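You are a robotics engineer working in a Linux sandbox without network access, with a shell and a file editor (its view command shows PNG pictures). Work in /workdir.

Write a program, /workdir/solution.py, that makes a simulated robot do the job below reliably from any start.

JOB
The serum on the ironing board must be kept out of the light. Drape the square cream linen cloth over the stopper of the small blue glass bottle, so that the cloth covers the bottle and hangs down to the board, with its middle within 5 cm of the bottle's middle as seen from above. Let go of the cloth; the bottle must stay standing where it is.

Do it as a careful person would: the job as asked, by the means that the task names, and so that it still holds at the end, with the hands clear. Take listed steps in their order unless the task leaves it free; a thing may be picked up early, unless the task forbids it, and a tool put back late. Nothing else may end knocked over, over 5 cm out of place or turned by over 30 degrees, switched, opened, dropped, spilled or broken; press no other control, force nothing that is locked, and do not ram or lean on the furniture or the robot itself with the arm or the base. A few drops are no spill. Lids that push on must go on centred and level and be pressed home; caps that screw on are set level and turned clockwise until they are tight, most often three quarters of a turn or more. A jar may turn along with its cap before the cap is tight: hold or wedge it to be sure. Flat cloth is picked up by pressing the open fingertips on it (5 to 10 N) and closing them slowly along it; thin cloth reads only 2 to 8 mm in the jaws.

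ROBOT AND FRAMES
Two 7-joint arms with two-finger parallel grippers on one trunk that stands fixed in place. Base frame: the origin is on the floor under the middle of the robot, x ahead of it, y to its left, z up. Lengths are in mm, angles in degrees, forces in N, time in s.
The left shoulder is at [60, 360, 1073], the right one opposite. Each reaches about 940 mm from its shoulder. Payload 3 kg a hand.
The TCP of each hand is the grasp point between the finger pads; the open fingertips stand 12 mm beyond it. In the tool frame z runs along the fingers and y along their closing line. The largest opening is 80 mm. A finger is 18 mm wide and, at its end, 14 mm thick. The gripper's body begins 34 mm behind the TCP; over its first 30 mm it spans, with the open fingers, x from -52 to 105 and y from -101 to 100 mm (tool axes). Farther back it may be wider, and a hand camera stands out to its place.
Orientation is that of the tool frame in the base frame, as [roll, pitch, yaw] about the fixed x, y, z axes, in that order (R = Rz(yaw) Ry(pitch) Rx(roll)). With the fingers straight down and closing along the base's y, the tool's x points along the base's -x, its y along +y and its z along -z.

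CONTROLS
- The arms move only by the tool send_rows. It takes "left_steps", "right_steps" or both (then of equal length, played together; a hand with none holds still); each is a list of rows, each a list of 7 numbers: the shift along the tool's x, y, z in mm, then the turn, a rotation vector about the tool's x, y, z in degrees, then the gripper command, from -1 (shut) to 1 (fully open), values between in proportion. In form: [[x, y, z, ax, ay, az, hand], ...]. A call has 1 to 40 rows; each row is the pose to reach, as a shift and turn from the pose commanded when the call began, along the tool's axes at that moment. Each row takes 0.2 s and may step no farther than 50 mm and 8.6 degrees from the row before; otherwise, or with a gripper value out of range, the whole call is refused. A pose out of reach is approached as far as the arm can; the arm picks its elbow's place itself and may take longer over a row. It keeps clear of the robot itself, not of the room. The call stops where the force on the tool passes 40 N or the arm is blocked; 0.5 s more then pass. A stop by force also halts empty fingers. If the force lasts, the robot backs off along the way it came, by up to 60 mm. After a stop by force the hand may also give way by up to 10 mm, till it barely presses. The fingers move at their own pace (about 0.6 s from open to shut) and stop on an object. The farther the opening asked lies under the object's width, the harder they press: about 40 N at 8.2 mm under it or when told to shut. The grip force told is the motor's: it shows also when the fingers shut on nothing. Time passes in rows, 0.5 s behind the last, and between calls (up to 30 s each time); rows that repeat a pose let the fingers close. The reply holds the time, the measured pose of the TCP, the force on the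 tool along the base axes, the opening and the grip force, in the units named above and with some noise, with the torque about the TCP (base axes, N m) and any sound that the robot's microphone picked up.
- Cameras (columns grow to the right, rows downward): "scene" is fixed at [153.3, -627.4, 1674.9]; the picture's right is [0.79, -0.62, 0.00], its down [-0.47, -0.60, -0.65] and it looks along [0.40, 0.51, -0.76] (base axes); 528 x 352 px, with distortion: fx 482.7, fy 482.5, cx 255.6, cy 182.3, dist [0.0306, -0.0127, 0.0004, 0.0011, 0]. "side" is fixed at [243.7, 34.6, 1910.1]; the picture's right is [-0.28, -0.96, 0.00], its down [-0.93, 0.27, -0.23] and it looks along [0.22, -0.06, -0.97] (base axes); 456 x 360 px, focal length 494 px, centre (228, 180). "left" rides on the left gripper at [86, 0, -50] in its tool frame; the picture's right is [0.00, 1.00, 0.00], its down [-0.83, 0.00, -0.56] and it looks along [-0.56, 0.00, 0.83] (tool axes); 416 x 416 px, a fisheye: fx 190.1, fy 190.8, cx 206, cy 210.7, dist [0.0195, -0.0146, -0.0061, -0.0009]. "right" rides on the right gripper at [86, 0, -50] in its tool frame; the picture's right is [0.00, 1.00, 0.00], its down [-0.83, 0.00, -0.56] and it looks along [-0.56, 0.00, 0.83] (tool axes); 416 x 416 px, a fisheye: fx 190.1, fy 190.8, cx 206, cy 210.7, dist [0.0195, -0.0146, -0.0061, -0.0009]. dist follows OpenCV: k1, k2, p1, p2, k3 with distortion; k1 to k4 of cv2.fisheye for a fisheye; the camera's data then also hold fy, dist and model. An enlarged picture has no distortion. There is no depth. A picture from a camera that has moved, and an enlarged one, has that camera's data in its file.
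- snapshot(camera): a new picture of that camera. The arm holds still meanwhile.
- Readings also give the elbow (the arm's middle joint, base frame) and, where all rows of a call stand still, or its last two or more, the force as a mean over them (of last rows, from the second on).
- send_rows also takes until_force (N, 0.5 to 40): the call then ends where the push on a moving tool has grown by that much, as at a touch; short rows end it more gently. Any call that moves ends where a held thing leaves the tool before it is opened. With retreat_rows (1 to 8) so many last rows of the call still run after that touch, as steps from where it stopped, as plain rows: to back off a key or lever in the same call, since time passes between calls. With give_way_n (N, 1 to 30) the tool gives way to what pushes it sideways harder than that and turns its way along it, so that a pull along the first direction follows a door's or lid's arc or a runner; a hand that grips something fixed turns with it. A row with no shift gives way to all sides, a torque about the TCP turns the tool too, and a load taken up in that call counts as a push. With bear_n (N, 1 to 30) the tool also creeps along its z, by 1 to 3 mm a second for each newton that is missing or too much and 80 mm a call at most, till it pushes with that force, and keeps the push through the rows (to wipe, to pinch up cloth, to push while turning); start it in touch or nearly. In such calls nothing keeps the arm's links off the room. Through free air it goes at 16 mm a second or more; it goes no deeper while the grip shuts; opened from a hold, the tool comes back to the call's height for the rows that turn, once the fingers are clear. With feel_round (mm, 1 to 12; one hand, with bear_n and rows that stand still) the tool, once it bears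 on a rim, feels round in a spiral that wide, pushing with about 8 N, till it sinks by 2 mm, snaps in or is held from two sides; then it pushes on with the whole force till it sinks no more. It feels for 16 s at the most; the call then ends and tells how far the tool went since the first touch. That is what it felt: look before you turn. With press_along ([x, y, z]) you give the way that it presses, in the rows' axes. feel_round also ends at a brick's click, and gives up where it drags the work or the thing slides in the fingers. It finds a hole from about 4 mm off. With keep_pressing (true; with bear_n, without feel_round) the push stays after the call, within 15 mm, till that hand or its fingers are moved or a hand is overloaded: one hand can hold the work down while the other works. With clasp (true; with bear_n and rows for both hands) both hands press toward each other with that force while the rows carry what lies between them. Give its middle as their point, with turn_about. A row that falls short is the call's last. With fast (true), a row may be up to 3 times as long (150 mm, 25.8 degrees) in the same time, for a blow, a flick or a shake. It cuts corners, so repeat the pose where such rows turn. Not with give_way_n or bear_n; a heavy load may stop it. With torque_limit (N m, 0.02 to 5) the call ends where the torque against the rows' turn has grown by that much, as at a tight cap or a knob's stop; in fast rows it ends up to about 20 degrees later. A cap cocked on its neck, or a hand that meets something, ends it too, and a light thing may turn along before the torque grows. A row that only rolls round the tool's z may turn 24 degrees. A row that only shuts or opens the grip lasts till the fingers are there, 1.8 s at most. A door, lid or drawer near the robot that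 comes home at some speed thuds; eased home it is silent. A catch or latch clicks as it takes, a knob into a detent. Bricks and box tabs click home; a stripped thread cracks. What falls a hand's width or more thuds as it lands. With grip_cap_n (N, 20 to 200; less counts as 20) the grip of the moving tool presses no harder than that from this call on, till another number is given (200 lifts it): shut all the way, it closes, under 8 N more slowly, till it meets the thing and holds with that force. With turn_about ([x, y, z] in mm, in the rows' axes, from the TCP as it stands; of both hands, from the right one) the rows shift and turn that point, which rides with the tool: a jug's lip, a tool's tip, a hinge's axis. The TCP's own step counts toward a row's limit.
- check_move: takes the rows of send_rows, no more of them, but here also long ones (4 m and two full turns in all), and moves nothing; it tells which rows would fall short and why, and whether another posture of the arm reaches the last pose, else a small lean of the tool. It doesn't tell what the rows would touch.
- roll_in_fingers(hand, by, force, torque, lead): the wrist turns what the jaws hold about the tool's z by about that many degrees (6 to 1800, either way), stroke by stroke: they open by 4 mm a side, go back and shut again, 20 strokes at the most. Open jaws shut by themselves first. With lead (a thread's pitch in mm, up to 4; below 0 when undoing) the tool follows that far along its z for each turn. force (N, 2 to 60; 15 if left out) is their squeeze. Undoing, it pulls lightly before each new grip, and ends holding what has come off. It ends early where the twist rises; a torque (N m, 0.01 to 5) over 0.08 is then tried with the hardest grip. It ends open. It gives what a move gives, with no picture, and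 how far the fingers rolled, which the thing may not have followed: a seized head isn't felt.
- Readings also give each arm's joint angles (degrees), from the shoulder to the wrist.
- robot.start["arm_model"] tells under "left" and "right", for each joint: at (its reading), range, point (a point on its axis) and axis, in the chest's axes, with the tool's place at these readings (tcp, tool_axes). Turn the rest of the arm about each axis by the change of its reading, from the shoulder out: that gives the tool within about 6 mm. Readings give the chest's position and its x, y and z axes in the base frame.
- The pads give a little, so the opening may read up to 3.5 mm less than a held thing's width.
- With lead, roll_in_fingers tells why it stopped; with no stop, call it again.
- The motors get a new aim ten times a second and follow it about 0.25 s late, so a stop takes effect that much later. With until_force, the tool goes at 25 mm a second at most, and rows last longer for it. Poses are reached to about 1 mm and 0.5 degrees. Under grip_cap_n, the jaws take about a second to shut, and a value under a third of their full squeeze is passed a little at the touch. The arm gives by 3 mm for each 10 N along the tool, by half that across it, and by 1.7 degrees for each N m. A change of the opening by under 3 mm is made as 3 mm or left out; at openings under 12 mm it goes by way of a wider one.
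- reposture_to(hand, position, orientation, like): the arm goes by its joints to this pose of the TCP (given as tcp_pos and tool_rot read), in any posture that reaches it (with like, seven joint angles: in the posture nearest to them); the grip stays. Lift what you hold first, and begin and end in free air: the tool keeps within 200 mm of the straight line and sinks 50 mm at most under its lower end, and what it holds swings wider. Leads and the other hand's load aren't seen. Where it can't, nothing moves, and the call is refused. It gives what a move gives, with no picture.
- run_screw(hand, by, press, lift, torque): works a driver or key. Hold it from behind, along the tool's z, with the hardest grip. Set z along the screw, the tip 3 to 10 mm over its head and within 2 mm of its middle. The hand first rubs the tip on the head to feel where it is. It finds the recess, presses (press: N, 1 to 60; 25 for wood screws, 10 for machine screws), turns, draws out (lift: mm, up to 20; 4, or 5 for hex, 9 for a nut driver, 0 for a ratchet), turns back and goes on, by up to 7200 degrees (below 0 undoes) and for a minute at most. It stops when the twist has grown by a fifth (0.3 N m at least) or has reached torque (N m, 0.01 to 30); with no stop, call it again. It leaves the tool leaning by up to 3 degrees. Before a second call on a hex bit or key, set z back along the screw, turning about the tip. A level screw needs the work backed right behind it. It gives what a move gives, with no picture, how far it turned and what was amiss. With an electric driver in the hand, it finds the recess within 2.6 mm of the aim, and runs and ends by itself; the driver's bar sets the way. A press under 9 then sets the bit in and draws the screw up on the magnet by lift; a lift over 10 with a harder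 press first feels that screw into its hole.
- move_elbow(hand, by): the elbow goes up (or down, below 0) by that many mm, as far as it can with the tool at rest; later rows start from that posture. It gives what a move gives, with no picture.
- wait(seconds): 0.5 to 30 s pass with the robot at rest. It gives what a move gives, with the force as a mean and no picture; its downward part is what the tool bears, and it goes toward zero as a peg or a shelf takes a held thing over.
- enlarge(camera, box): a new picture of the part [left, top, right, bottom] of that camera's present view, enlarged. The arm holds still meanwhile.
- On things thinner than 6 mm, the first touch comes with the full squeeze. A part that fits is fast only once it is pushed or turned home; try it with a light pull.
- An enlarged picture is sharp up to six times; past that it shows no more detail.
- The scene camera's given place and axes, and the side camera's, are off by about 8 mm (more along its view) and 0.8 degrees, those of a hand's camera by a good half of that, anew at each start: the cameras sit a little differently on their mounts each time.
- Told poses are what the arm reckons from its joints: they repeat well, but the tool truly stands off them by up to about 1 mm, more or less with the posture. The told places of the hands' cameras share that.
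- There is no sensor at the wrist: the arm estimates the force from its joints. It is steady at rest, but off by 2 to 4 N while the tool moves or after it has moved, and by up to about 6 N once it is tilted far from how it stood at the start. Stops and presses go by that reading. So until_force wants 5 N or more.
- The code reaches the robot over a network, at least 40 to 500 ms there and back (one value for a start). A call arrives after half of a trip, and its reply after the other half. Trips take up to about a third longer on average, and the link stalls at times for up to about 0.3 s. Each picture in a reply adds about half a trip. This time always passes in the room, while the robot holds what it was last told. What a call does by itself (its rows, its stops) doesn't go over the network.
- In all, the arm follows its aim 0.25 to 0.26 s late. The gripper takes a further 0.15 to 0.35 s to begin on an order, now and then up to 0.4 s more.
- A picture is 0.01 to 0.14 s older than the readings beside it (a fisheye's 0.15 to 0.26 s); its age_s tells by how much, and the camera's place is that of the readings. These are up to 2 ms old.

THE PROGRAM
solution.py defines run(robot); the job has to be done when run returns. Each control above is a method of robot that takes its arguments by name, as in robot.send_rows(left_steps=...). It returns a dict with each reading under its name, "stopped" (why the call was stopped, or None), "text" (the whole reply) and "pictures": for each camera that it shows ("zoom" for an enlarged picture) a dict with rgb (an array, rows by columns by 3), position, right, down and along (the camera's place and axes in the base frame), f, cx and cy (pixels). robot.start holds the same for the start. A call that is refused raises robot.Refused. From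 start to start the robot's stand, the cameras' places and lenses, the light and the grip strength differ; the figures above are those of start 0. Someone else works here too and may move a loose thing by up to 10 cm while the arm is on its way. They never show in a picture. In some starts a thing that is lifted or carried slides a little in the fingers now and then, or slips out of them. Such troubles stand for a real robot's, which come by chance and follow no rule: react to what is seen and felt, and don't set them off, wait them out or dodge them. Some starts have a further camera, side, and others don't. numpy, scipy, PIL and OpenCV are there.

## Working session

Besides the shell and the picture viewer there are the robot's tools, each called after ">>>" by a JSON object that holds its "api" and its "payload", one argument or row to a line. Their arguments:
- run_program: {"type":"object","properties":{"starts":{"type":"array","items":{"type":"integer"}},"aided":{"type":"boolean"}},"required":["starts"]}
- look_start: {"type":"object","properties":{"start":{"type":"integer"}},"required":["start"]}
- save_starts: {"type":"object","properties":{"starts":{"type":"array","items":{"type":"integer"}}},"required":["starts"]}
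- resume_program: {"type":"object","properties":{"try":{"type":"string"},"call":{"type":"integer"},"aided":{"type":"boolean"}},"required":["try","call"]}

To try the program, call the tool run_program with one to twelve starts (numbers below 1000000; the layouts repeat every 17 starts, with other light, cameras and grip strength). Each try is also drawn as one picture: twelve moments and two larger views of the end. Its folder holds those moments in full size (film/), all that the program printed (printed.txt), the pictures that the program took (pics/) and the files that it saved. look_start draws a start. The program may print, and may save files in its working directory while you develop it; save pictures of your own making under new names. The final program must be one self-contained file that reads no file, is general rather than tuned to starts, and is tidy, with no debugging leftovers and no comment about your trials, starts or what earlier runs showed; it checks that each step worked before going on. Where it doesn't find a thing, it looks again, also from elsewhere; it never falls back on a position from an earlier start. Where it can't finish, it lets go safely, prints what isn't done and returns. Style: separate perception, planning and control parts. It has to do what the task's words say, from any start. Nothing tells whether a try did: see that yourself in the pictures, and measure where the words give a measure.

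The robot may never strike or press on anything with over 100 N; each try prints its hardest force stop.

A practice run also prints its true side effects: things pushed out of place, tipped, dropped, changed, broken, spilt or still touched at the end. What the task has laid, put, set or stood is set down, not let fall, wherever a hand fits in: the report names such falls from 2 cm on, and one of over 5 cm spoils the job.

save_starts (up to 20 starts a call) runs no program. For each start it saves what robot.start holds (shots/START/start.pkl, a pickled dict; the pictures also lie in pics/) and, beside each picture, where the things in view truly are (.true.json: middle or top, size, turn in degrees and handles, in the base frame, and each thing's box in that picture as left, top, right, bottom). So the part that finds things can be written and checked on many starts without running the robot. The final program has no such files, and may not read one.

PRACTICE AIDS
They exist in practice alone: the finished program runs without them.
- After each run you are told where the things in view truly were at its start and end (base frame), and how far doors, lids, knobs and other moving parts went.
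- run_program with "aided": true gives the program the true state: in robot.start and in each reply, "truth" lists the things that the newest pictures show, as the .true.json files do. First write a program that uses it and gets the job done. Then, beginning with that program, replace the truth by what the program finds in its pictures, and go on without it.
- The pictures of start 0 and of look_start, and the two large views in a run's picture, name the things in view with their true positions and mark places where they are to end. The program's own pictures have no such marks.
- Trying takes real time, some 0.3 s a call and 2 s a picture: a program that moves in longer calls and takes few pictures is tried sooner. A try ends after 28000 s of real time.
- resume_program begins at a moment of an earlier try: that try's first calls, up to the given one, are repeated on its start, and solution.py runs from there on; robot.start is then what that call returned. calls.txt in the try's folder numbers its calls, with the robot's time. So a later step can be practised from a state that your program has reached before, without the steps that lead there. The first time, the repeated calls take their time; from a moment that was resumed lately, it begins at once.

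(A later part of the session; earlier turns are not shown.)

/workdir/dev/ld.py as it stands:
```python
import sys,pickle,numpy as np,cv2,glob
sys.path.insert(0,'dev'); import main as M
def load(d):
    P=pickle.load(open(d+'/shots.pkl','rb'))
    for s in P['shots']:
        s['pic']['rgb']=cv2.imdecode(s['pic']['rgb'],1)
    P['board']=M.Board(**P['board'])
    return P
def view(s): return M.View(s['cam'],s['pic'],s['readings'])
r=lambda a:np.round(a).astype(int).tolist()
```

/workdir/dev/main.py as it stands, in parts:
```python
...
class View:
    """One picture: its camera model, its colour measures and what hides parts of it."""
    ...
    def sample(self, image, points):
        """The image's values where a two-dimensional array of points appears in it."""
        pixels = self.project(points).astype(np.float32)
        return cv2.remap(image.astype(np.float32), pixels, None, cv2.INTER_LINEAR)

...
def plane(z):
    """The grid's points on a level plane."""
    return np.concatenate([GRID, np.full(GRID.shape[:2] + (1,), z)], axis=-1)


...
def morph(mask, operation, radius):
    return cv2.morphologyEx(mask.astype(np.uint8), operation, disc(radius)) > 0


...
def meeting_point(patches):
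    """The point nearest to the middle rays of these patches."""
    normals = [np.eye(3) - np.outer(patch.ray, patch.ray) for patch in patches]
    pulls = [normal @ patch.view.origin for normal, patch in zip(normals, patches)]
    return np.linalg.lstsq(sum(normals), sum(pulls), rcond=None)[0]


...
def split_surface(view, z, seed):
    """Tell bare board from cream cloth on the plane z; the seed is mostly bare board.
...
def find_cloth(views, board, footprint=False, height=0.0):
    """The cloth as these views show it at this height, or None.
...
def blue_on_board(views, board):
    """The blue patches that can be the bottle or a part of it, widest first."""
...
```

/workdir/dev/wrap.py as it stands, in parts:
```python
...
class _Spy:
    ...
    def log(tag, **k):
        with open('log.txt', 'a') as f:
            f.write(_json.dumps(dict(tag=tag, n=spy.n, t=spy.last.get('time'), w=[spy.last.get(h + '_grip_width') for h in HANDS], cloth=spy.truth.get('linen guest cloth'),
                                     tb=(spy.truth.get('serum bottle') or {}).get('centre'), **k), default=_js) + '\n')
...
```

>>> {"api": "run_program", "payload": {
  "starts": [121,122,123,124,125,126,127,128,129,130,131,132],
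  "aided": true
}}

```text
start 121: the program ran to its end; ended at 59 s after 36 calls; force stops 0; side effects: none; picture: runs/009_start121/film.png
truly, at the start (base frame, mm): linen guest cloth middle [580.0, -138.0, 880.0], its own corners [[720.0, -277.0, 880.0], [720.0, 2.0, 880.0], [440.0, 3.0, 880.0], [440.0, -277.0, 880.0]], 100% lying open; ironing board top top [580.0, -137.0, 879.0], turned -90.0 degrees; iron heat dial middle [565.0, 309.0, 939.0], turned to 0.0 degrees (shut 0.0, open 270.0); serum cap middle [540.0, 100.0, 938.0], turned 90.0 degrees; iron middle [580.0, 309.0, 936.0], turned -180.0 degrees; serum bottle middle [540.0, 100.0, 901.0], turned 90.0 degrees; deodorant cap middle [610.0, -430.0, 969.0], turned 90.0 degrees; deodorant stick middle [610.0, -430.0, 919.0], turned 90.0 degrees; ironing board middle [580.0, -250.0, 439.0], turned -90.0 degrees; iron plug middle [988.0, 309.0, 920.0], turned -90.0 degrees
truly, at the end (base frame, mm): linen guest cloth middle [536.0, 103.0, 906.0], its own corners [[664.0, -2.0, 880.0], [553.0, 196.0, 880.0], [441.0, 163.0, 880.0], [456.0, -38.0, 880.0]], 62% lying open; ironing board top top [580.0, -137.0, 879.0], turned -90.0 degrees; iron heat dial middle [565.0, 309.0, 939.0], turned to 0.0 degrees (shut 0.0, open 270.0); serum cap middle [540.0, 100.0, 938.0], turned 90.0 degrees; serum bottle middle [540.0, 100.0, 901.0], turned 90.0 degrees; iron middle [580.0, 309.0, 936.0], turned -180.0 degrees; ironing board middle [580.0, -250.0, 439.0], turned -90.0 degrees; deodorant cap middle [610.0, -430.0, 969.0], turned 90.0 degrees; deodorant stick middle [610.0, -430.0, 919.0], turned 90.0 degrees
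truly, parts that move: iron heat dial turns from 0 (shut) to 270 (open) degrees: 0 at the start, 0 to 0 on the way, 0 at the end

start 122: the program ran to its end; ended at 58 s after 40 calls; force stops 0; side effects: none; picture: runs/009_start122/film.png
truly, at the start (base frame, mm): linen guest cloth middle [530.0, -87.0, 880.0], its own corners [[670.0, -227.0, 880.0], [670.0, 53.0, 880.0], [390.0, 53.0, 880.0], [390.0, -227.0, 880.0]], 100% lying open; ironing board top top [530.0, -87.0, 879.0], turned -90.0 degrees; serum cap middle [490.0, 150.0, 938.0], turned 90.0 degrees; serum bottle middle [490.0, 150.0, 901.0], turned 90.0 degrees; iron heat dial middle [515.0, 359.0, 939.0], turned to 0.0 degrees (shut 0.0, open 270.0); iron middle [530.0, 359.0, 936.0], turned -180.0 degrees; deodorant cap middle [560.0, -380.0, 969.0], turned 90.0 degrees; deodorant stick middle [560.0, -380.0, 919.0], turned 90.0 degrees; ironing board middle [530.0, -199.0, 439.0], turned -90.0 degrees; t-shirt on a hanger middle [623.0, -57.0, 1496.0], turned 89.0 degrees; blouse on a hanger middle [560.0, -66.0, 1545.0], turned 91.0 degrees
truly, at the end (base frame, mm): linen guest cloth middle [495.0, 169.0, 905.0], its own corners [[658.0, 116.0, 880.0], [500.0, 224.0, 885.0], [426.0, 245.0, 880.0], [387.0, 56.0, 880.0]], 56% lying open; ironing board top top [530.0, -87.0, 879.0], turned -90.0 degrees; iron heat dial middle [515.0, 359.0, 939.0], turned to 0.0 degrees (shut 0.0, open 270.0); serum cap middle [490.0, 150.0, 938.0], turned 90.0 degrees; serum bottle middle [490.0, 150.0, 901.0], turned 90.0 degrees; iron middle [530.0, 359.0, 936.0], turned -180.0 degrees; ironing board middle [530.0, -199.0, 439.0], turned -90.0 degrees; deodorant cap middle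 [560.0, -380.0, 969.0], turned 90.0 degrees; deodorant stick middle [560.0, -380.0, 919.0], turned 90.0 degrees
truly, parts that move: iron heat dial turns from 0 (shut) to 270 (open) degrees: 0 at the start, 0 to 0 on the way, 0 at the end

start 123: the program ran to its end; ended at 156 s after 86 calls; force stops 4, the hardest at 56 N; side effects: none; picture: runs/009_start123/film.png
truly, at the start (base frame, mm): linen guest cloth middle [530.0, -138.0, 880.0], its own corners [[670.0, -277.0, 880.0], [670.0, 2.0, 880.0], [390.0, 3.0, 880.0], [390.0, -277.0, 880.0]], 100% lying open; ironing board top top [530.0, -137.0, 879.0], turned -90.0 degrees; iron heat dial middle [515.0, 309.0, 939.0], turned to 0.0 degrees (shut 0.0, open 270.0); serum cap middle [490.0, 100.0, 938.0], turned 90.0 degrees; iron middle [530.0, 309.0, 936.0], turned -180.0 degrees; serum bottle middle [490.0, 100.0, 901.0], turned 90.0 degrees; deodorant cap middle [560.0, -430.0, 969.0], turned 90.0 degrees; deodorant stick middle [560.0, -430.0, 919.0], turned 90.0 degrees; ironing board middle [530.0, -250.0, 439.0], turned -90.0 degrees; iron plug middle [938.0, 309.0, 920.0], turned -90.0 degrees
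truly, at the end (base frame, mm): linen guest cloth middle [530.0, -137.0, 880.0], its own corners [[670.0, -277.0, 880.0], [670.0, 3.0, 880.0], [390.0, 3.0, 880.0], [390.0, -277.0, 880.0]], 100% lying open; ironing board top top [530.0, -138.0, 879.0], turned -90.0 degrees; iron heat dial middle [515.0, 309.0, 939.0], turned to 0.0 degrees (shut 0.0, open 270.0); serum cap middle [490.0, 100.0, 938.0], turned 90.0 degrees; iron middle [530.0, 309.0, 936.0], turned -180.0 degrees; serum bottle middle [490.0, 100.0, 901.0], turned 90.0 degrees; ironing board middle [530.0, -250.0, 439.0], turned -90.0 degrees; deodorant cap middle [560.0, -430.0, 969.0], turned 90.0 degrees; deodorant stick middle [560.0, -430.0, 919.0], turned 90.0 degrees
truly, parts that move: iron heat dial turns from 0 (shut) to 270 (open) degrees: 0 at the start, 0 to 0 on the way, 0 at the end

start 124: the program ran to its end; ended at 48 s after 36 calls; force stops 0; side effects: none; picture: runs/009_start124/film.png
truly, at the start (base frame, mm): linen guest cloth middle [580.0, -137.0, 880.0], its own corners [[720.0, -277.0, 880.0], [720.0, 3.0, 880.0], [440.0, 3.0, 880.0], [440.0, -277.0, 880.0]], 100% lying open; ironing board top top [580.0, -137.0, 879.0], turned -90.0 degrees; iron heat dial middle [565.0, 309.0, 939.0], turned to 0.0 degrees (shut 0.0, open 270.0); serum cap middle [540.0, 100.0, 938.0], turned 90.0 degrees; iron middle [580.0, 309.0, 936.0], turned -180.0 degrees; serum bottle middle [540.0, 100.0, 901.0], turned 90.0 degrees; deodorant cap middle [610.0, -430.0, 969.0], turned 90.0 degrees; deodorant stick middle [610.0, -430.0, 919.0], turned 90.0 degrees; ironing board middle [580.0, -249.0, 439.0], turned -90.0 degrees
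truly, at the end (base frame, mm): linen guest cloth middle [530.0, 106.0, 904.0], its own corners [[648.0, 1.0, 880.0], [526.0, 148.0, 880.0], [458.0, 169.0, 880.0], [467.0, -36.0, 880.0]], 57% lying open; ironing board top top [580.0, -137.0, 879.0], turned -90.0 degrees; iron heat dial middle [565.0, 309.0, 939.0], turned to 0.0 degrees (shut 0.0, open 270.0); serum cap middle [540.0, 100.0, 938.0], turned 90.0 degrees; serum bottle middle [540.0, 100.0, 901.0], turned 90.0 degrees; iron middle [580.0, 309.0, 936.0], turned -180.0 degrees; ironing board middle [580.0, -249.0, 439.0], turned -90.0 degrees; deodorant cap middle [610.0, -430.0, 969.0], turned 90.0 degrees; deodorant stick middle [610.0, -430.0, 919.0], turned 90.0 degrees
truly, parts that move: iron heat dial turns from 0 (shut) to 270 (open) degrees: 0 at the start, 0 to 0 on the way, 0 at the end

start 125: the program ran to its end; ended at 51 s after 36 calls; force stops 0; side effects: none; picture: runs/009_start125/film.png
truly, at the start (base frame, mm): linen guest cloth middle [530.0, -88.0, 880.0], its own corners [[670.0, -227.0, 880.0], [670.0, 52.0, 880.0], [390.0, 53.0, 880.0], [390.0, -227.0, 880.0]], 100% lying open; ironing board top top [530.0, -87.0, 879.0], turned -90.0 degrees; iron heat dial middle [515.0, 359.0, 939.0], turned to 0.0 degrees (shut 0.0, open 270.0); deodorant cap middle [560.0, -380.0, 969.0], turned 90.0 degrees; iron middle [530.0, 359.0, 936.0], turned -180.0 degrees; deodorant stick middle [560.0, -380.0, 919.0], turned 90.0 degrees; serum cap middle [490.0, 150.0, 938.0], turned 90.0 degrees; serum bottle middle [490.0, 150.0, 901.0], turned 90.0 degrees; ironing board middle [530.0, -200.0, 439.0], turned -90.0 degrees
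truly, at the end (base frame, mm): linen guest cloth middle [494.0, 156.0, 903.0], its own corners [[633.0, 58.0, 880.0], [475.0, 200.0, 880.0], [442.0, 277.0, 880.0], [415.0, 20.0, 880.0]], 61% lying open; ironing board top top [530.0, -87.0, 879.0], turned -90.0 degrees; iron heat dial middle [515.0, 359.0, 939.0], turned to 0.0 degrees (shut 0.0, open 270.0); serum cap middle [490.0, 150.0, 938.0], turned 90.0 degrees; iron middle [530.0, 359.0, 936.0], turned -180.0 degrees; serum bottle middle [490.0, 150.0, 901.0], turned 90.0 degrees; ironing board middle [530.0, -200.0, 439.0], turned -90.0 degrees; deodorant cap middle [560.0, -380.0, 969.0], turned 90.0 degrees; deodorant stick middle [560.0, -380.0, 919.0], turned 90.0 degrees
truly, parts that move: iron heat dial turns from 0 (shut) to 270 (open) degrees: 0 at the start, 0 to 0 on the way, 0 at the end

start 126: the program ran to its end; ended at 60 s after 38 calls; force stops 0; side effects: none; picture: runs/009_start126/film.png
truly, at the start (base frame, mm): linen guest cloth middle [530.0, -137.0, 880.0], its own corners [[670.0, -277.0, 880.0], [670.0, 3.0, 880.0], [390.0, 3.0, 880.0], [390.0, -277.0, 880.0]], 100% lying open; ironing board top top [530.0, -137.0, 879.0], turned -90.0 degrees; iron heat dial middle [515.0, 309.0, 939.0], turned to 0.0 degrees (shut 0.0, open 270.0); iron middle [530.0, 309.0, 936.0], turned -180.0 degrees; serum cap middle [490.0, 100.0, 938.0], turned 90.0 degrees; deodorant cap middle [560.0, -430.0, 969.0], turned 90.0 degrees; serum bottle middle [490.0, 100.0, 901.0], turned 90.0 degrees; deodorant stick middle [560.0, -430.0, 919.0], turned 90.0 degrees; ironing board middle [530.0, -249.0, 439.0], turned -90.0 degrees; blouse on a hanger middle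 [560.0, -116.0, 1545.0], turned 91.0 degrees; t-shirt on a hanger middle [623.0, -107.0, 1496.0], turned 89.0 degrees; iron plug middle [937.0, 309.0, 920.0], turned -90.0 degrees; shirt on a hanger middle [771.0, -100.0, 1465.0], turned 88.0 degrees
truly, at the end (base frame, mm): linen guest cloth middle [493.0, 108.0, 904.0], its own corners [[623.0, 3.0, 880.0], [495.0, 220.0, 880.0], [384.0, 151.0, 880.0], [412.0, -26.0, 880.0]], 60% lying open; ironing board top top [530.0, -137.0, 879.0], turned -90.0 degrees; iron heat dial middle [515.0, 309.0, 939.0], turned to 0.0 degrees (shut 0.0, open 270.0); serum cap middle [490.0, 100.0, 938.0], turned 90.0 degrees; serum bottle middle [490.0, 100.0, 901.0], turned 90.0 degrees; iron middle [530.0, 309.0, 936.0], turned -180.0 degrees; ironing board middle [530.0, -249.0, 439.0], turned -90.0 degrees; deodorant cap middle [560.0, -430.0, 969.0], turned 90.0 degrees; deodorant stick middle [560.0, -430.0, 919.0], turned 90.0 degrees
truly, parts that move: iron heat dial turns from 0 (shut) to 270 (open) degrees: 0 at the start, 0 to 0 on the way, 0 at the end

start 127: the program ran to its end; ended at 55 s after 41 calls; force stops 0; side effects: none; picture: runs/009_start127/film.png
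truly, at the start (base frame, mm): linen guest cloth middle [580.0, -138.0, 880.0], its own corners [[720.0, -277.0, 880.0], [720.0, 2.0, 880.0], [440.0, 3.0, 880.0], [440.0, -277.0, 880.0]], 100% lying open; ironing board top top [580.0, -137.0, 879.0], turned -90.0 degrees; serum cap middle [540.0, 100.0, 938.0], turned 90.0 degrees; serum bottle middle [540.0, 100.0, 901.0], turned 90.0 degrees; iron heat dial middle [565.0, 309.0, 939.0], turned to 0.0 degrees (shut 0.0, open 270.0); iron middle [580.0, 309.0, 936.0], turned -180.0 degrees; deodorant cap middle [610.0, -430.0, 969.0], turned 90.0 degrees; ironing board middle [580.0, -250.0, 439.0], turned -90.0 degrees; deodorant stick middle [610.0, -430.0, 919.0], turned 90.0 degrees
truly, at the end (base frame, mm): linen guest cloth middle [538.0, 110.0, 908.0], its own corners [[692.0, 67.0, 880.0], [499.0, 127.0, 887.0], [429.0, 167.0, 880.0], [487.0, -37.0, 880.0]], 53% lying open; ironing board top top [580.0, -137.0, 879.0], turned -90.0 degrees; iron heat dial middle [565.0, 309.0, 939.0], turned to 0.0 degrees (shut 0.0, open 270.0); serum cap middle [540.0, 100.0, 938.0], turned 90.0 degrees; serum bottle middle [540.0, 100.0, 901.0], turned 90.0 degrees; iron middle [580.0, 309.0, 936.0], turned -180.0 degrees; ironing board middle [580.0, -250.0, 439.0], turned -90.0 degrees; deodorant cap middle [610.0, -430.0, 969.0], turned 90.0 degrees; deodorant stick middle [610.0, -430.0, 919.0], turned 90.0 degrees
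truly, parts that move: iron heat dial turns from 0 (shut) to 270 (open) degrees: 0 at the start, 0 to 0 on the way, 0 at the end

start 128: the program ran to its end; ended at 137 s after 101 calls; force stops 0; side effects: none; picture: runs/009_start128/film.png
truly, at the start (base frame, mm): linen guest cloth middle [530.0, -88.0, 880.0], its own corners [[670.0, -227.0, 880.0], [670.0, 52.0, 880.0], [390.0, 53.0, 880.0], [390.0, -227.0, 880.0]], 100% lying open; ironing board top top [530.0, -87.0, 879.0], turned -90.0 degrees; serum cap middle [490.0, 150.0, 938.0], turned 90.0 degrees; iron heat dial middle [515.0, 359.0, 939.0], turned to 0.0 degrees (shut 0.0, open 270.0); serum bottle middle [490.0, 150.0, 901.0], turned 90.0 degrees; deodorant cap middle [560.0, -380.0, 969.0], turned 90.0 degrees; iron middle [530.0, 359.0, 936.0], turned -180.0 degrees; deodorant stick middle [560.0, -380.0, 919.0], turned 90.0 degrees; ironing board middle [530.0, -200.0, 439.0], turned -90.0 degrees
truly, at the end (base frame, mm): linen guest cloth middle [529.0, -87.0, 880.0], its own corners [[670.0, -226.0, 880.0], [668.0, 54.0, 880.0], [388.0, 52.0, 880.0], [390.0, -228.0, 880.0]], 100% lying open; ironing board top top [530.0, -88.0, 879.0], turned -90.0 degrees; iron heat dial middle [515.0, 359.0, 939.0], turned to 0.0 degrees (shut 0.0, open 270.0); serum cap middle [490.0, 150.0, 938.0], turned 90.0 degrees; iron middle [530.0, 359.0, 936.0], turned -180.0 degrees; serum bottle middle [490.0, 150.0, 901.0], turned 90.0 degrees; ironing board middle [530.0, -200.0, 439.0], turned -90.0 degrees; deodorant cap middle [560.0, -380.0, 969.0], turned 90.0 degrees; deodorant stick middle [560.0, -380.0, 919.0], turned 90.0 degrees
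truly, parts that move: iron heat dial turns from 0 (shut) to 270 (open) degrees: 0 at the start, 0 to 0 on the way, 0 at the end

start 129: the program ran to its end; ended at 54 s after 36 calls; force stops 0; side effects: none; picture: runs/009_start129/film.png
truly, at the start (base frame, mm): linen guest cloth middle [530.0, -137.0, 880.0], its own corners [[670.0, -277.0, 880.0], [670.0, 3.0, 880.0], [390.0, 3.0, 880.0], [390.0, -277.0, 880.0]], 100% lying open; ironing board top top [530.0, -137.0, 879.0], turned -90.0 degrees; iron heat dial middle [515.0, 309.0, 939.0], turned to 0.0 degrees (shut 0.0, open 270.0); iron middle [530.0, 309.0, 936.0], turned -180.0 degrees; serum cap middle [490.0, 100.0, 938.0], turned 90.0 degrees; serum bottle middle [490.0, 100.0, 901.0], turned 90.0 degrees; deodorant cap middle [560.0, -430.0, 969.0], turned 90.0 degrees; iron plug middle [937.0, 309.0, 920.0], turned -90.0 degrees; deodorant stick middle [560.0, -430.0, 919.0], turned 90.0 degrees; ironing board middle [530.0, -249.0, 439.0], turned -90.0 degrees; blouse on a hanger middle [560.0, -116.0, 1545.0], turned 91.0 degrees; t-shirt on a hanger middle [623.0, -107.0, 1496.0], turned 89.0 degrees
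truly, at the end (base frame, mm): linen guest cloth middle [491.0, 104.0, 901.0], its own corners [[624.0, 3.0, 880.0], [487.0, 189.0, 883.0], [353.0, 136.0, 880.0], [432.0, -32.0, 880.0]], 60% lying open; ironing board top top [530.0, -137.0, 879.0], turned -90.0 degrees; iron heat dial middle [515.0, 309.0, 939.0], turned to 0.0 degrees (shut 0.0, open 270.0); serum cap middle [490.0, 100.0, 938.0], turned 90.0 degrees; serum bottle middle [490.0, 100.0, 901.0], turned 90.0 degrees; iron middle [530.0, 309.0, 936.0], turned -180.0 degrees; ironing board middle [530.0, -249.0, 439.0], turned -90.0 degrees; deodorant cap middle [560.0, -430.0, 969.0], turned 90.0 degrees; deodorant stick middle [560.0, -430.0, 919.0], turned 90.0 degrees
truly, parts that move: iron heat dial turns from 0 (shut) to 270 (open) degrees: 0 at the start, 0 to 0 on the way, 0 at the end

start 130: the program ran to its end; ended at 51 s after 38 calls; force stops 0; side effects: none; picture: runs/009_start130/film.png
truly, at the start (base frame, mm): linen guest cloth middle [580.0, -137.0, 880.0], its own corners [[720.0, -277.0, 880.0], [720.0, 3.0, 880.0], [440.0, 3.0, 880.0], [440.0, -277.0, 880.0]], 100% lying open; ironing board top top [580.0, -137.0, 879.0], turned -90.0 degrees; iron heat dial middle [565.0, 309.0, 939.0], turned to 0.0 degrees (shut 0.0, open 270.0); serum cap middle [540.0, 100.0, 938.0], turned 90.0 degrees; iron middle [580.0, 309.0, 936.0], turned -180.0 degrees; serum bottle middle [540.0, 100.0, 901.0], turned 90.0 degrees; deodorant cap middle [610.0, -430.0, 969.0], turned 90.0 degrees; deodorant stick middle [610.0, -430.0, 919.0], turned 90.0 degrees; ironing board middle [580.0, -249.0, 439.0], turned -90.0 degrees
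truly, at the end (base frame, mm): linen guest cloth middle [534.0, 116.0, 906.0], its own corners [[662.0, 3.0, 880.0], [542.0, 210.0, 880.0], [475.0, 247.0, 880.0], [437.0, -17.0, 880.0]], 62% lying open; ironing board top top [580.0, -137.0, 879.0], turned -90.0 degrees; iron heat dial middle [565.0, 309.0, 939.0], turned to 0.0 degrees (shut 0.0, open 270.0); serum cap middle [540.0, 100.0, 938.0], turned 90.0 degrees; serum bottle middle [540.0, 100.0, 901.0], turned 90.0 degrees; iron middle [580.0, 309.0, 936.0], turned -180.0 degrees; ironing board middle [580.0, -249.0, 439.0], turned -90.0 degrees; deodorant cap middle [610.0, -430.0, 969.0], turned 90.0 degrees; deodorant stick middle [610.0, -430.0, 919.0], turned 90.0 degrees
truly, parts that move: iron heat dial turns from 0 (shut) to 270 (open) degrees: 0 at the start, 0 to 0 on the way, 0 at the end

start 131: the program ran to its end; ended at 57 s after 39 calls; force stops 0; side effects: none; picture: runs/009_start131/film.png
truly, at the start (base frame, mm): linen guest cloth middle [530.0, -88.0, 880.0], its own corners [[670.0, -227.0, 880.0], [670.0, 52.0, 880.0], [390.0, 53.0, 880.0], [390.0, -227.0, 880.0]], 100% lying open; ironing board top top [530.0, -87.0, 879.0], turned -90.0 degrees; iron heat dial middle [515.0, 359.0, 939.0], turned to 0.0 degrees (shut 0.0, open 270.0); serum cap middle [490.0, 150.0, 938.0], turned 90.0 degrees; iron middle [530.0, 359.0, 936.0], turned -180.0 degrees; serum bottle middle [490.0, 150.0, 901.0], turned 90.0 degrees; deodorant cap middle [560.0, -380.0, 969.0], turned 90.0 degrees; ironing board middle [530.0, -200.0, 439.0], turned -90.0 degrees; deodorant stick middle [560.0, -380.0, 919.0], turned 90.0 degrees
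truly, at the end (base frame, mm): linen guest cloth middle [483.0, 157.0, 906.0], its own corners [[641.0, 103.0, 880.0], [457.0, 191.0, 880.0], [406.0, 257.0, 880.0], [411.0, 20.0, 880.0]], 53% lying open; ironing board top top [530.0, -87.0, 879.0], turned -90.0 degrees; iron heat dial middle [515.0, 359.0, 939.0], turned to 0.0 degrees (shut 0.0, open 270.0); serum cap middle [490.0, 150.0, 938.0], turned 90.0 degrees; iron middle [530.0, 359.0, 936.0], turned -180.0 degrees; serum bottle middle [490.0, 150.0, 901.0], turned 90.0 degrees; ironing board middle [530.0, -200.0, 439.0], turned -90.0 degrees; deodorant cap middle [560.0, -380.0, 969.0], turned 90.0 degrees; deodorant stick middle [560.0, -380.0, 919.0], turned 90.0 degrees
truly, parts that move: iron heat dial turns from 0 (shut) to 270 (open) degrees: 0 at the start, 0 to 0 on the way, 0 at the end

start 132: the program ran to its end; ended at 62 s after 36 calls; force stops 0; side effects: none; picture: runs/009_start132/film.png
truly, at the start (base frame, mm): linen guest cloth middle [530.0, -137.0, 880.0], its own corners [[670.0, -277.0, 880.0], [670.0, 3.0, 880.0], [390.0, 3.0, 880.0], [390.0, -277.0, 880.0]], 100% lying open; ironing board top top [530.0, -137.0, 879.0], turned -90.0 degrees; iron heat dial middle [515.0, 309.0, 939.0], turned to 0.0 degrees (shut 0.0, open 270.0); serum cap middle [490.0, 100.0, 938.0], turned 90.0 degrees; iron middle [530.0, 309.0, 936.0], turned -180.0 degrees; serum bottle middle [490.0, 100.0, 901.0], turned 90.0 degrees; deodorant cap middle [560.0, -430.0, 969.0], turned 90.0 degrees; deodorant stick middle [560.0, -430.0, 919.0], turned 90.0 degrees; ironing board middle [530.0, -249.0, 439.0], turned -90.0 degrees; blouse on a hanger middle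 [560.0, -116.0, 1545.0], turned 91.0 degrees; t-shirt on a hanger middle [623.0, -107.0, 1496.0], turned 89.0 degrees
truly, at the end (base frame, mm): linen guest cloth middle [483.0, 109.0, 905.0], its own corners [[627.0, 29.0, 880.0], [479.0, 192.0, 883.0], [409.0, 173.0, 880.0], [432.0, -37.0, 880.0]], 59% lying open; ironing board top top [530.0, -137.0, 879.0], turned -90.0 degrees; iron heat dial middle [515.0, 309.0, 939.0], turned to 0.0 degrees (shut 0.0, open 270.0); iron middle [530.0, 309.0, 936.0], turned -180.0 degrees; ironing board middle [530.0, -249.0, 439.0], turned -90.0 degrees; deodorant cap middle [560.0, -430.0, 969.0], turned 90.0 degrees; deodorant stick middle [560.0, -430.0, 919.0], turned 90.0 degrees
truly, parts that move: iron heat dial turns from 0 (shut) to 270 (open) degrees: 0 at the start, 0 to 0 on the way, 0 at the end
```

```bash
cd /workdir; python3 dev/res.py 009 | cut -c1-700
```

```text
121 [128.2, 66.7, 0.2, 0.3]
   #6 R a0.96  h[16, -139] d(g106@-138 e[-4, -6]) d(g40@-81 e[-5, -6]) d(g0@-41 e[-6, -7]) laid z65 CHK pk68.0 s[] m[-8, 9] TRUE[-4, 3] top78 op0.62 tr[20, -120] <Done t49> blue[0, 0]
122 [124.0, 70.7, 0.4, 0.1]
   #7 R a0.97  h[13, -139] d(g125@-139 e[-5, -6]) d(g77@-62 e[34, -28]) d(g61@14 e[27, -94]) d(g69@35 e[28, -118]) laid z65 CHK pk70.0 s[] m[-8, 24] TRUE[5, 19] top76 op0.56 tr[32, -64] <Done t46> blue[0, 0]
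123 [138.6, 66.3, 0.3, 0.4]
   #7 R a0.98  h[23, -139] <TA: the board was not felt where it was seen. t24>
   #18 R a0.98  h[22, -139] note {'msg': 'time: 39.4\nleft_tcp_pos: [511.9, -39.2, 894.8]\nleft_tool_rot: [-179.9, 14.9, -180.0]\nleft_ft_force: [-0.6, -0.3, 3.4]\nleft_torque: [0.06, 0.12, 0.08]\nleft_grip_width: 64.0\nleft_gripper_force: 0.1\nleft_joint angles: [21.4, 21.5, 20.8, 122.2, -35.0, 30.5, 69.4]\n'} <TA: stopped in row 3 (left hand): the force on the tool pass t39>
   #26 R a0.98  h[24, -139] <TA: the board was not felt where it was seen. t58>
   #37 R a0.98  h[22, -137] note {'msg': 'time: 73.7\nleft_tcp_pos: [511.6, -38.2, 894.7]\nleft_tool_rot: [-179.8, 14.8, -179.8]\nleft_ft_force: [-0.7, 1.1, 3.3]\nleft_torque: [-0.08, 0.15, -0.01]\nleft_grip_width: 64.0\nleft_gripper_force: 0.0\nleft_joint angles: [21.1, 21.4, 21.0, 122.4, -35.1, 30.4, 69.6]'} <TA: stopped in row 3 (left hand): the force on the tool pass t73>
   #45 R a0.98  h[23, -139] note {'msg': 'time: 89.0\nleft_tcp_pos: [513.2, -39.9, 894.7]\nleft_tool_rot: [-180.0, 15.0, 180.0]\nleft_ft_force: [-1.2, 2.7, 3.5]\nleft_torque: [-0.16, 0.12, -0.17]\nleft_grip_width: 64.0\nleft_gripper_force: 0.0\nleft_joint angles: [21.0, 21.8, 21.2, 121.9, -35.5, 30.7, 69.8]\n'} <TA: stopped in row 3 (left hand): the force on the tool pass t89>
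   #53 R a0.98  h[22, -139] <TA: the board was not felt where it was seen. t108>
   #64 R a0.98  h[23, -137] note {'msg': 'time: 123.5\nleft_tcp_pos: [513.4, -38.0, 894.7]\nleft_tool_rot: [179.9, 14.9, 179.8]\nleft_ft_force: [-0.4, 0.1, 0.8]\nleft_torque: [-0.11, -0.03, -0.04]\nleft_grip_width: 64.0\nleft_gripper_force: 0.0\nleft_joint angles: [21.1, 21.5, 21.0, 122.2, -35.1, 30.6, 69.1]'} <TA: stopped in row 3 (left hand): the force on the tool pass t123>
   #72 R a0.98  h[21, -137] <TA: the board was not felt where it was seen. t143> <Not done: the cloth is not over the bottle. t147> note {'msg': 'time: 154.0\nleft_tcp_pos: [365.6, 235.0, 988.9]\nleft_tool_rot: [179.8, 29.3, 134.1]\nleft_ft_force: [-0.5, -0.3, 2.5]\nleft_torque: [0.08, 0.21, 0.16]\nleft_grip_width: 64.0\nleft_gripper_force: 0.1\nleft_joint angles: [-32.7, -75.7, 58.8, 173.8, 87.1, 72.0, -80.7]'} blue[547, 367]
124 [137.7, 71.7, 0.0, 0.6]
   #6 R a0.98  h[12, -138] d(g105@-140 e[-5, 6]) d(g40@-84 e[-6, 6]) d(g1@-45 e[-8, 6]) laid z65 CHK pk66.0 s[] m[-12, 6] TRUE[-10, 6] top76 op0.57 tr[18, -118] <Done t40> blue[0, 0]
125 [123.2, 71.0, 0.1, 0.3]
   #6 R a0.98  h[14, -131] d(g113@-133 e[-5, 0]) d(g41@-69 e[-6, 0]) d(g0@-28 e[-8, -2]) laid z64 CHK pk70.0 s[] m[-2, 4] TRUE[4, 6] top76 op0.61 tr[34, -111] <Done t43> note {'msg': 'time: 50.6\nleft_tcp_pos: [358.4, 289.1, 1016.0]\nleft_tool_rot: [-179.9, 29.7, 134.4]\nleft_ft_force: [0.3, 0.3, -2.2]\nleft_torque: [0.1, 0.0, 0.29]\nleft_grip_width: 29.8\nleft_gripper_force: 0.1\nleft_joint angles: [-57.2, -98.7, 55.7, 173.9, 87.1, 104.4, -90.5]\n'} blue[0, 0]
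126 [127.3, 70.0, 0.1, 0.5]
   #8 R a0.94  h[17, -141] d(g106@-145 e[-6, -4]) d(g46@-88 e[-7, -5]) d(g1@-42 e[-8, -6]) laid z65 CHK pk52.0 s[] m[-5, 8] TRUE[3, 8] top75 op0.60 tr[28, -112] <Done t50> blue[0, 0]
127 [129.1, 77.9, 0.1, 0.5]
   #8 R a0.98  h[13, -134] d(g116@-134 e[-6, -1]) d(g33@-69 e[-10, -4]) d(g17@-33 e[-46, -48]) d(g-10@-17 e[-26, -24]) laid z66 CHK pk70.0 s[] m[-6, 6] TRUE[-2, 10] top77 op0.53 tr[50, -85] <Done t46> blue[0, 0]
128 [132.5, 79.7, 0.2, 0.2]
   #6 R a0.97  h[19, -142] <TA: the board was not felt where it was seen. t17>
   #19 R a0.97  h[17, -137] <TA: the board was not felt where it was seen. t34>
   #30 R a0.97  h[16, -142] <TA: the board was not felt where it was seen. t50>
   #43 R a0.97  h[19, -142] <TA: the board was not felt where it was seen. t66>
   #54 R a0.97  h[16, -142] <TA: the board was not felt where it was seen. t81>
   #65 R a0.97  h[15, -143] <TA: the board was not felt where it was seen. t96>
   #76 R a0.97  h[15, -143] <TA: the board was not felt where it was seen. t112>
   #87 R a0.97  h[14, -143] <TA: the board was not felt where it was seen. t127> <Not done: the cloth is not over the bottle. t131> note {'msg': 'time: 136.4\nleft_tcp_pos: [363.3, 282.7, 1003.8]\nleft_tool_rot: [179.9, 29.2, 134.1]\nleft_ft_force: [1.0, 0.4, 0.3]\nleft_torque: [-0.14, 0.18, -0.09]\nleft_grip_width: 64.0\nleft_gripper_force: 0.1\nleft_joint angles: [-55.4, -98.0, 59.5, 173.9, 90.2, 102.5, -89.'} blue[546, 386]
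129 [135.3, 74.3, 0.0, 0.4]
   #6 R a0.96  h[14, -142] d(g104@-138 e[-9, -8]) d(g40@-83 e[-12, -9]) d(g-2@-43 e[-14, -10]) laid z65 CHK pk68.0 s[] m[-13, 9] TRUE[1, 4] top75 op0.60 tr[38, -114] <Done t45> blue[0, 0]
130 [129.4, 77.8, 0.4, 0.1]
   #8 R a0.89  h[43, -141] d(g114@-144 e[2, 3]) d(g34@-80 e[1, 4]) d(g-2@-46 e[1, 5]) laid z66 CHK pk52.0 s[] m[-14, 17] TRUE[-6, 16] top75 op0.62 tr[10, -107] <Done t43> blue[0, 0]
131 [128.9, 74.6, 0.4, 0.3]
   #6 R a0.98  h[21, -142] d(g106@-139 e[0, 0]) d(g39@-82 e[-2, -3]) d(g20@-41 e[-22, -41]) d(g3@-21 e[-22, -38]) laid z65 CHK pk66.0 s[] m[-13, 5] TRUE[-7, 7] top75 op0.53 tr[36, -88] <Done t46> note {'msg': 'time: 56.2\nleft_tcp_pos: [357.5, 283.8, 1017.8]\nleft_tool_rot: [-179.8, 29.2, 134.4]\nleft_ft_force: [0.8, -2.8, -1.2]\nleft_torque: [0.41, -0.24, 0.16]\nleft_grip_width: 29.9\nleft_gripper_force: 0.1\nleft_joint angles: [-51.3, -92.0, 53.7, 173.6, 83.4, 96.0, -88.'} blue[0, 0]
132 [139.2, 75.0, 0.2, 0.4]
   #6 R a0.93  h[16, -141] d(g100@-141 e[-4, 0]) d(g35@-91 e[-5, -2]) d(g-1@-56 e[-8, -4]) laid z66 CHK pk70.0 s[] m[-6, 13] TRUE[-7, 9] top76 op0.59 tr[40, -104] <Done t50> blue[0, 0]
```

```bash
cd /workdir; cat > /tmp/t.py <<'E'
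import sys; sys.path.insert(0,'dev')
from ld import *
import json
for d in sorted(glob.glob('runs/009_*'))+sorted(glob.glob('runs/008_*')):
    P=load(d); B=P['board']; S=P['shots']
    zs=[json.loads(l)['z'] for l in open(d+'/log.txt') if '"round"' in l]
    T=np.array(S[0]['truth']['serum bottle']['centre'])
    j=json.load(open(d+'/pics/000_left.json')); j['rgb']=cv2.imread(d+'/pics/000_left.png')[...,::-1]
    v0=M.View('left',j,S[0]['readings']); vr,vl=view(S[0]),view(S[1]); B.z=879
    p=[M.blue_on_board([v],B)[0][1] for v in (v0,vr,vl)]
    v2=view(S[5]) if S[5]['cam']=='left' else view(S[4])
    print(d[-3:],'z used',r(zs[0]-879),'RL',r(M.meeting_point(p[1:])-T-(0,0,8)),'L0L',r(M.meeting_point([p[0],p[2]])-T-(0,0,8)),'base',r(v0.origin-vl.origin))
E
python3 /tmp/t.py; ls runs/009_start122/pics | head -30 | grep png | tr '\n' ' '
```

```text
121 z used -6 RL [-2, -2, -6] L0L [-5, -2, -9] base [125, 56, -44]
122 z used -11 RL [0, 0, -11] L0L [-3, 2, 6] base [0, -20, -56]
123 z used -25 RL [7, -2, -25] L0L [5, 0, -13] base [87, 57, -66]
124 z used 0 RL [-5, 1, 0] L0L [-1, 0, -4] base [97, 78, -41]
125 z used -4 RL [-2, 2, -4] L0L [-1, 2, -1] base [100, 112, -9]
126 z used -8 RL [2, 2, -8] L0L [11, -1, -21] base [152, 121, 23]
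127 z used -4 RL [-3, 0, -4] L0L [-11, 4, 14] base [18, -12, -81]
128 z used -14 RL [3, -4, -14] L0L [-1, -1, 2] base [63, 23, -31]
129 z used -9 RL [-2, -4, -9] L0L [4, -4, -12] base [176, 150, -72]
130 z used 0 RL [2, 3, 0] L0L [8, 0, -16] base [-8, 77, -12]
131 z used -3 RL [3, -3, -3] L0L [1, -3, 0] base [83, 62, -68]
132 z used 0 RL [-1, 0, 0] L0L [4, -1, -4] base [55, 75, -71]
107 z used -9 RL [3, -7, -9] L0L [1, -6, 1] base [86, 89, -42]
108 z used 2 RL [2, -4, 2] L0L [1, -3, 8] base [-3, -12, -38]
109 z used 0 RL [-2, 0, 0] L0L [0, -1, -5] base [19, -13, -6]
110 z used -1 RL [-1, -6, -1] L0L [1, -7, -3] base [-29, -15, -18]
111 z used -6 RL [-2, -4, -6] L0L [-2, -4, -3] base [74, 35, -68]
112 z used 3 RL [-6, 1, 3] L0L [-4, 1, 1] base [29, -35, -71]
113 z used -5 RL [2, -2, -5] L0L [3, -1, 4] base [11, 26, -50]
114 z used -8 RL [3, -1, -8] L0L [9, -1, -6] base [49, 45, -12]
115 z used 1 RL [-2, -5, 1] L0L [6, -7, -11] base [125, 64, 4]
116 z used 3 RL [-4, 1, 3] L0L [-12, 8, 42] base [11, -6, -42]
117 z used 0 RL [6, -1, 1] L0L [-7, 5, 32] base [8, -4, -43]
118 z used -11 RL [-1, -2, -11] L0L [-3, -1, -8] base [60, 78, 15]
000_left.png 000_right.png 000_scene.png 000_side.png 003_right.png 004_left.png 007_right.png 008_left.png 010_left.png 011_right.png 019_right.png 020_left.png 023_right.png 024_left.png 026_right.png 
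```

```bash
cd /workdir; cat > /tmp/t2.py <<'E'
import sys; sys.path.insert(0,'dev')
from ld import *
import json
tiles=[]
for st in (122,127,131,121):
    d=f'runs/009_start{st}'; P=load(d); B=P['board']
    n=[json.loads(l)['n'] for l in open(d+'/log.txt') if '"drag"' in l][2]
    s=[s for s in P['shots'] if s['n']==n-1][0]; v=view(s)
    im=np.stack([v.sample(s['pic']['rgb'][...,k],M.plane(B.z)) for k in (2,1,0)],-1).astype(np.uint8).copy()
    c=M.find_cloth([v],B); seen,bare,cream=M.split_surface(v,B.z,M.morph(B.top,cv2.MORPH_ERODE,7.5))
    for m,col in ((cream,(0,255,255)),(c.mask,(0,0,255)),(B.top,(255,0,0)),(seen,(0,255,0))):
        cv2.drawContours(im,cv2.findContours(m.astype(np.uint8),1,1)[0],-1,col,1)
    tiles.append(np.hstack([cv2.resize(im[20:260,40:420],None,fx=1.73,fy=1.7334),s['pic']['rgb'][...,::-1]]))
cv2.imwrite('/tmp/a.png',np.vstack(tiles))
E
python3 /tmp/t2.py
```

```text
(no output)
```

View /tmp/a.png

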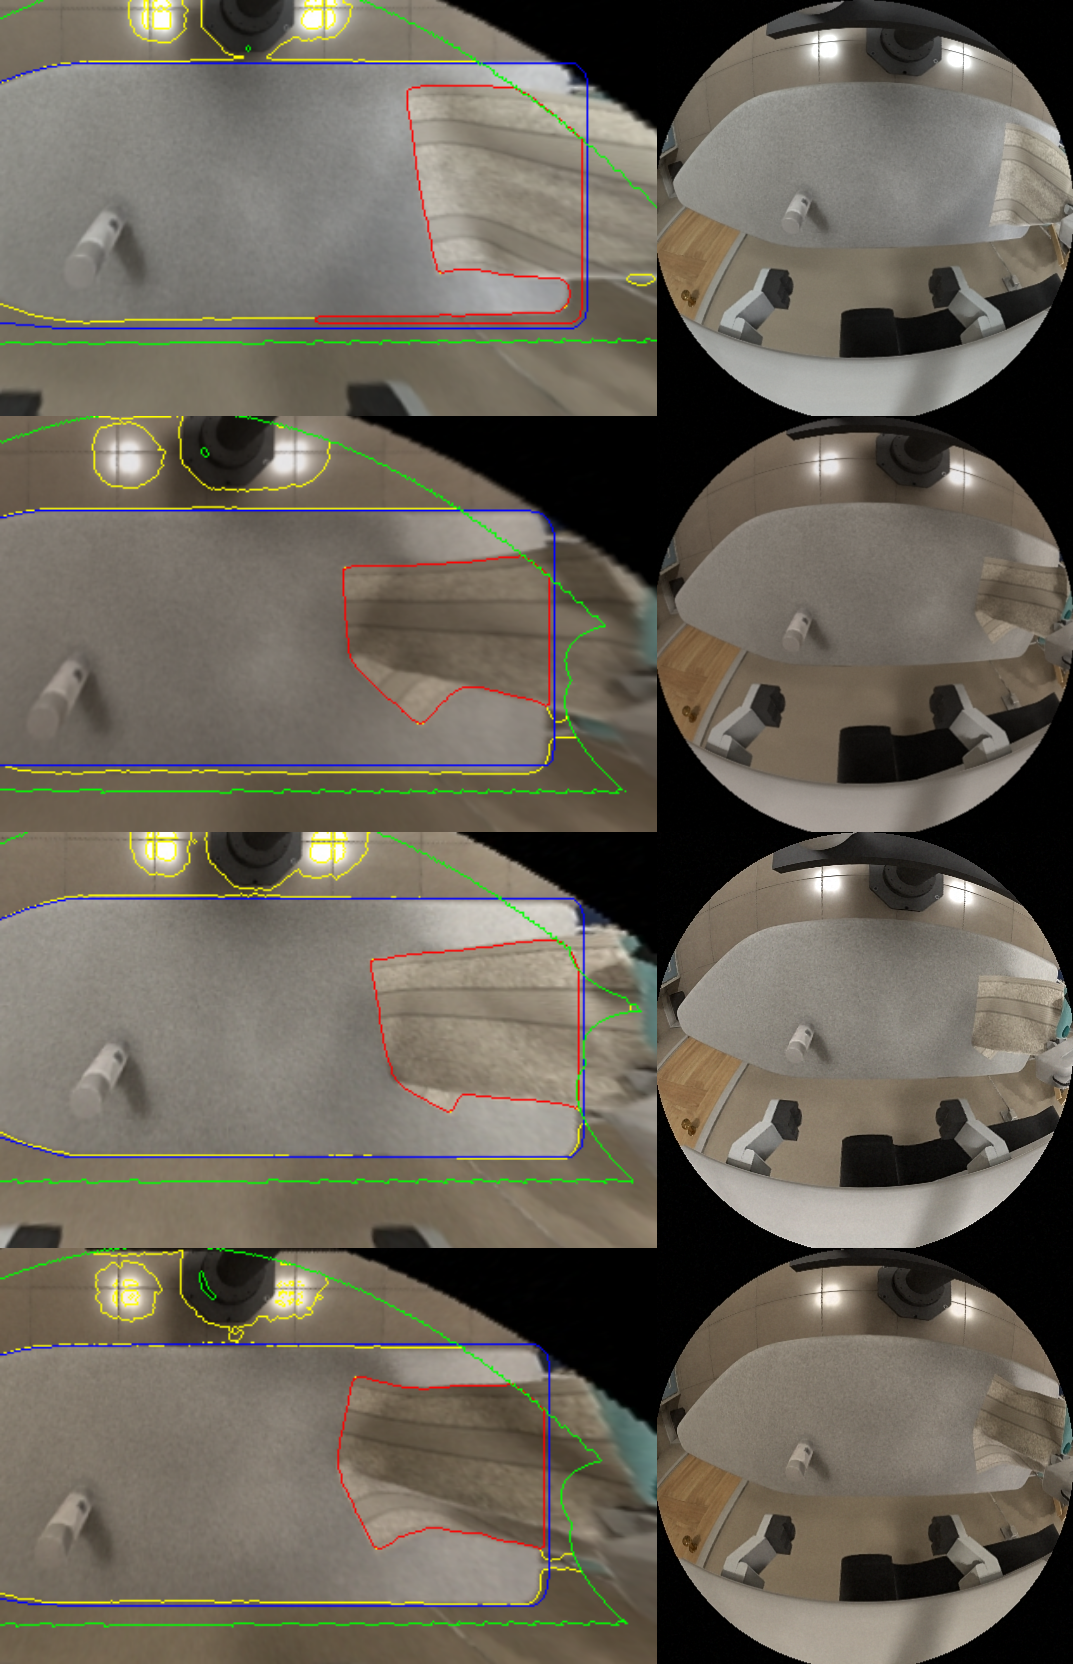

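```bash
cd /workdir; cat > /tmp/t2.py <<'E'
import sys; sys.path.insert(0,'dev')
from ld import *
import json
tiles=[]
for st in (124,127):
    d=f'runs/009_start{st}'; P=load(d); B=P['board']
    n=[json.loads(l)['n'] for l in open(d+'/log.txt') if '"hover"' in l][0]
    s,s2=[s for s in P['shots'] if s['n'] in (n-1,n)]; v=view(s)
    im=np.stack([v.sample(s['pic']['rgb'][...,k],M.plane(B.z)) for k in (2,1,0)],-1).astype(np.uint8).copy()
    c=M.find_cloth([v,view(s2)],B); seen,bare,cream=M.split_surface(v,B.z,M.morph(B.top,cv2.MORPH_ERODE,7.5))
    for m,col in ((cream,(0,255,255)),(c.mask,(0,0,255)),(B.top,(255,0,0)),(seen,(0,255,0))):
        cv2.drawContours(im,cv2.findContours(m.astype(np.uint8),1,1)[0],-1,col,1)
    tiles.append(np.hstack([cv2.resize(im[20:260,40:420],None,fx=1.73,fy=1.7334),s['pic']['rgb'][...,::-1]]))
cv2.imwrite('/tmp/a.png',np.vstack(tiles))
E
python3 /tmp/t2.py
```

```text
(no output)
```

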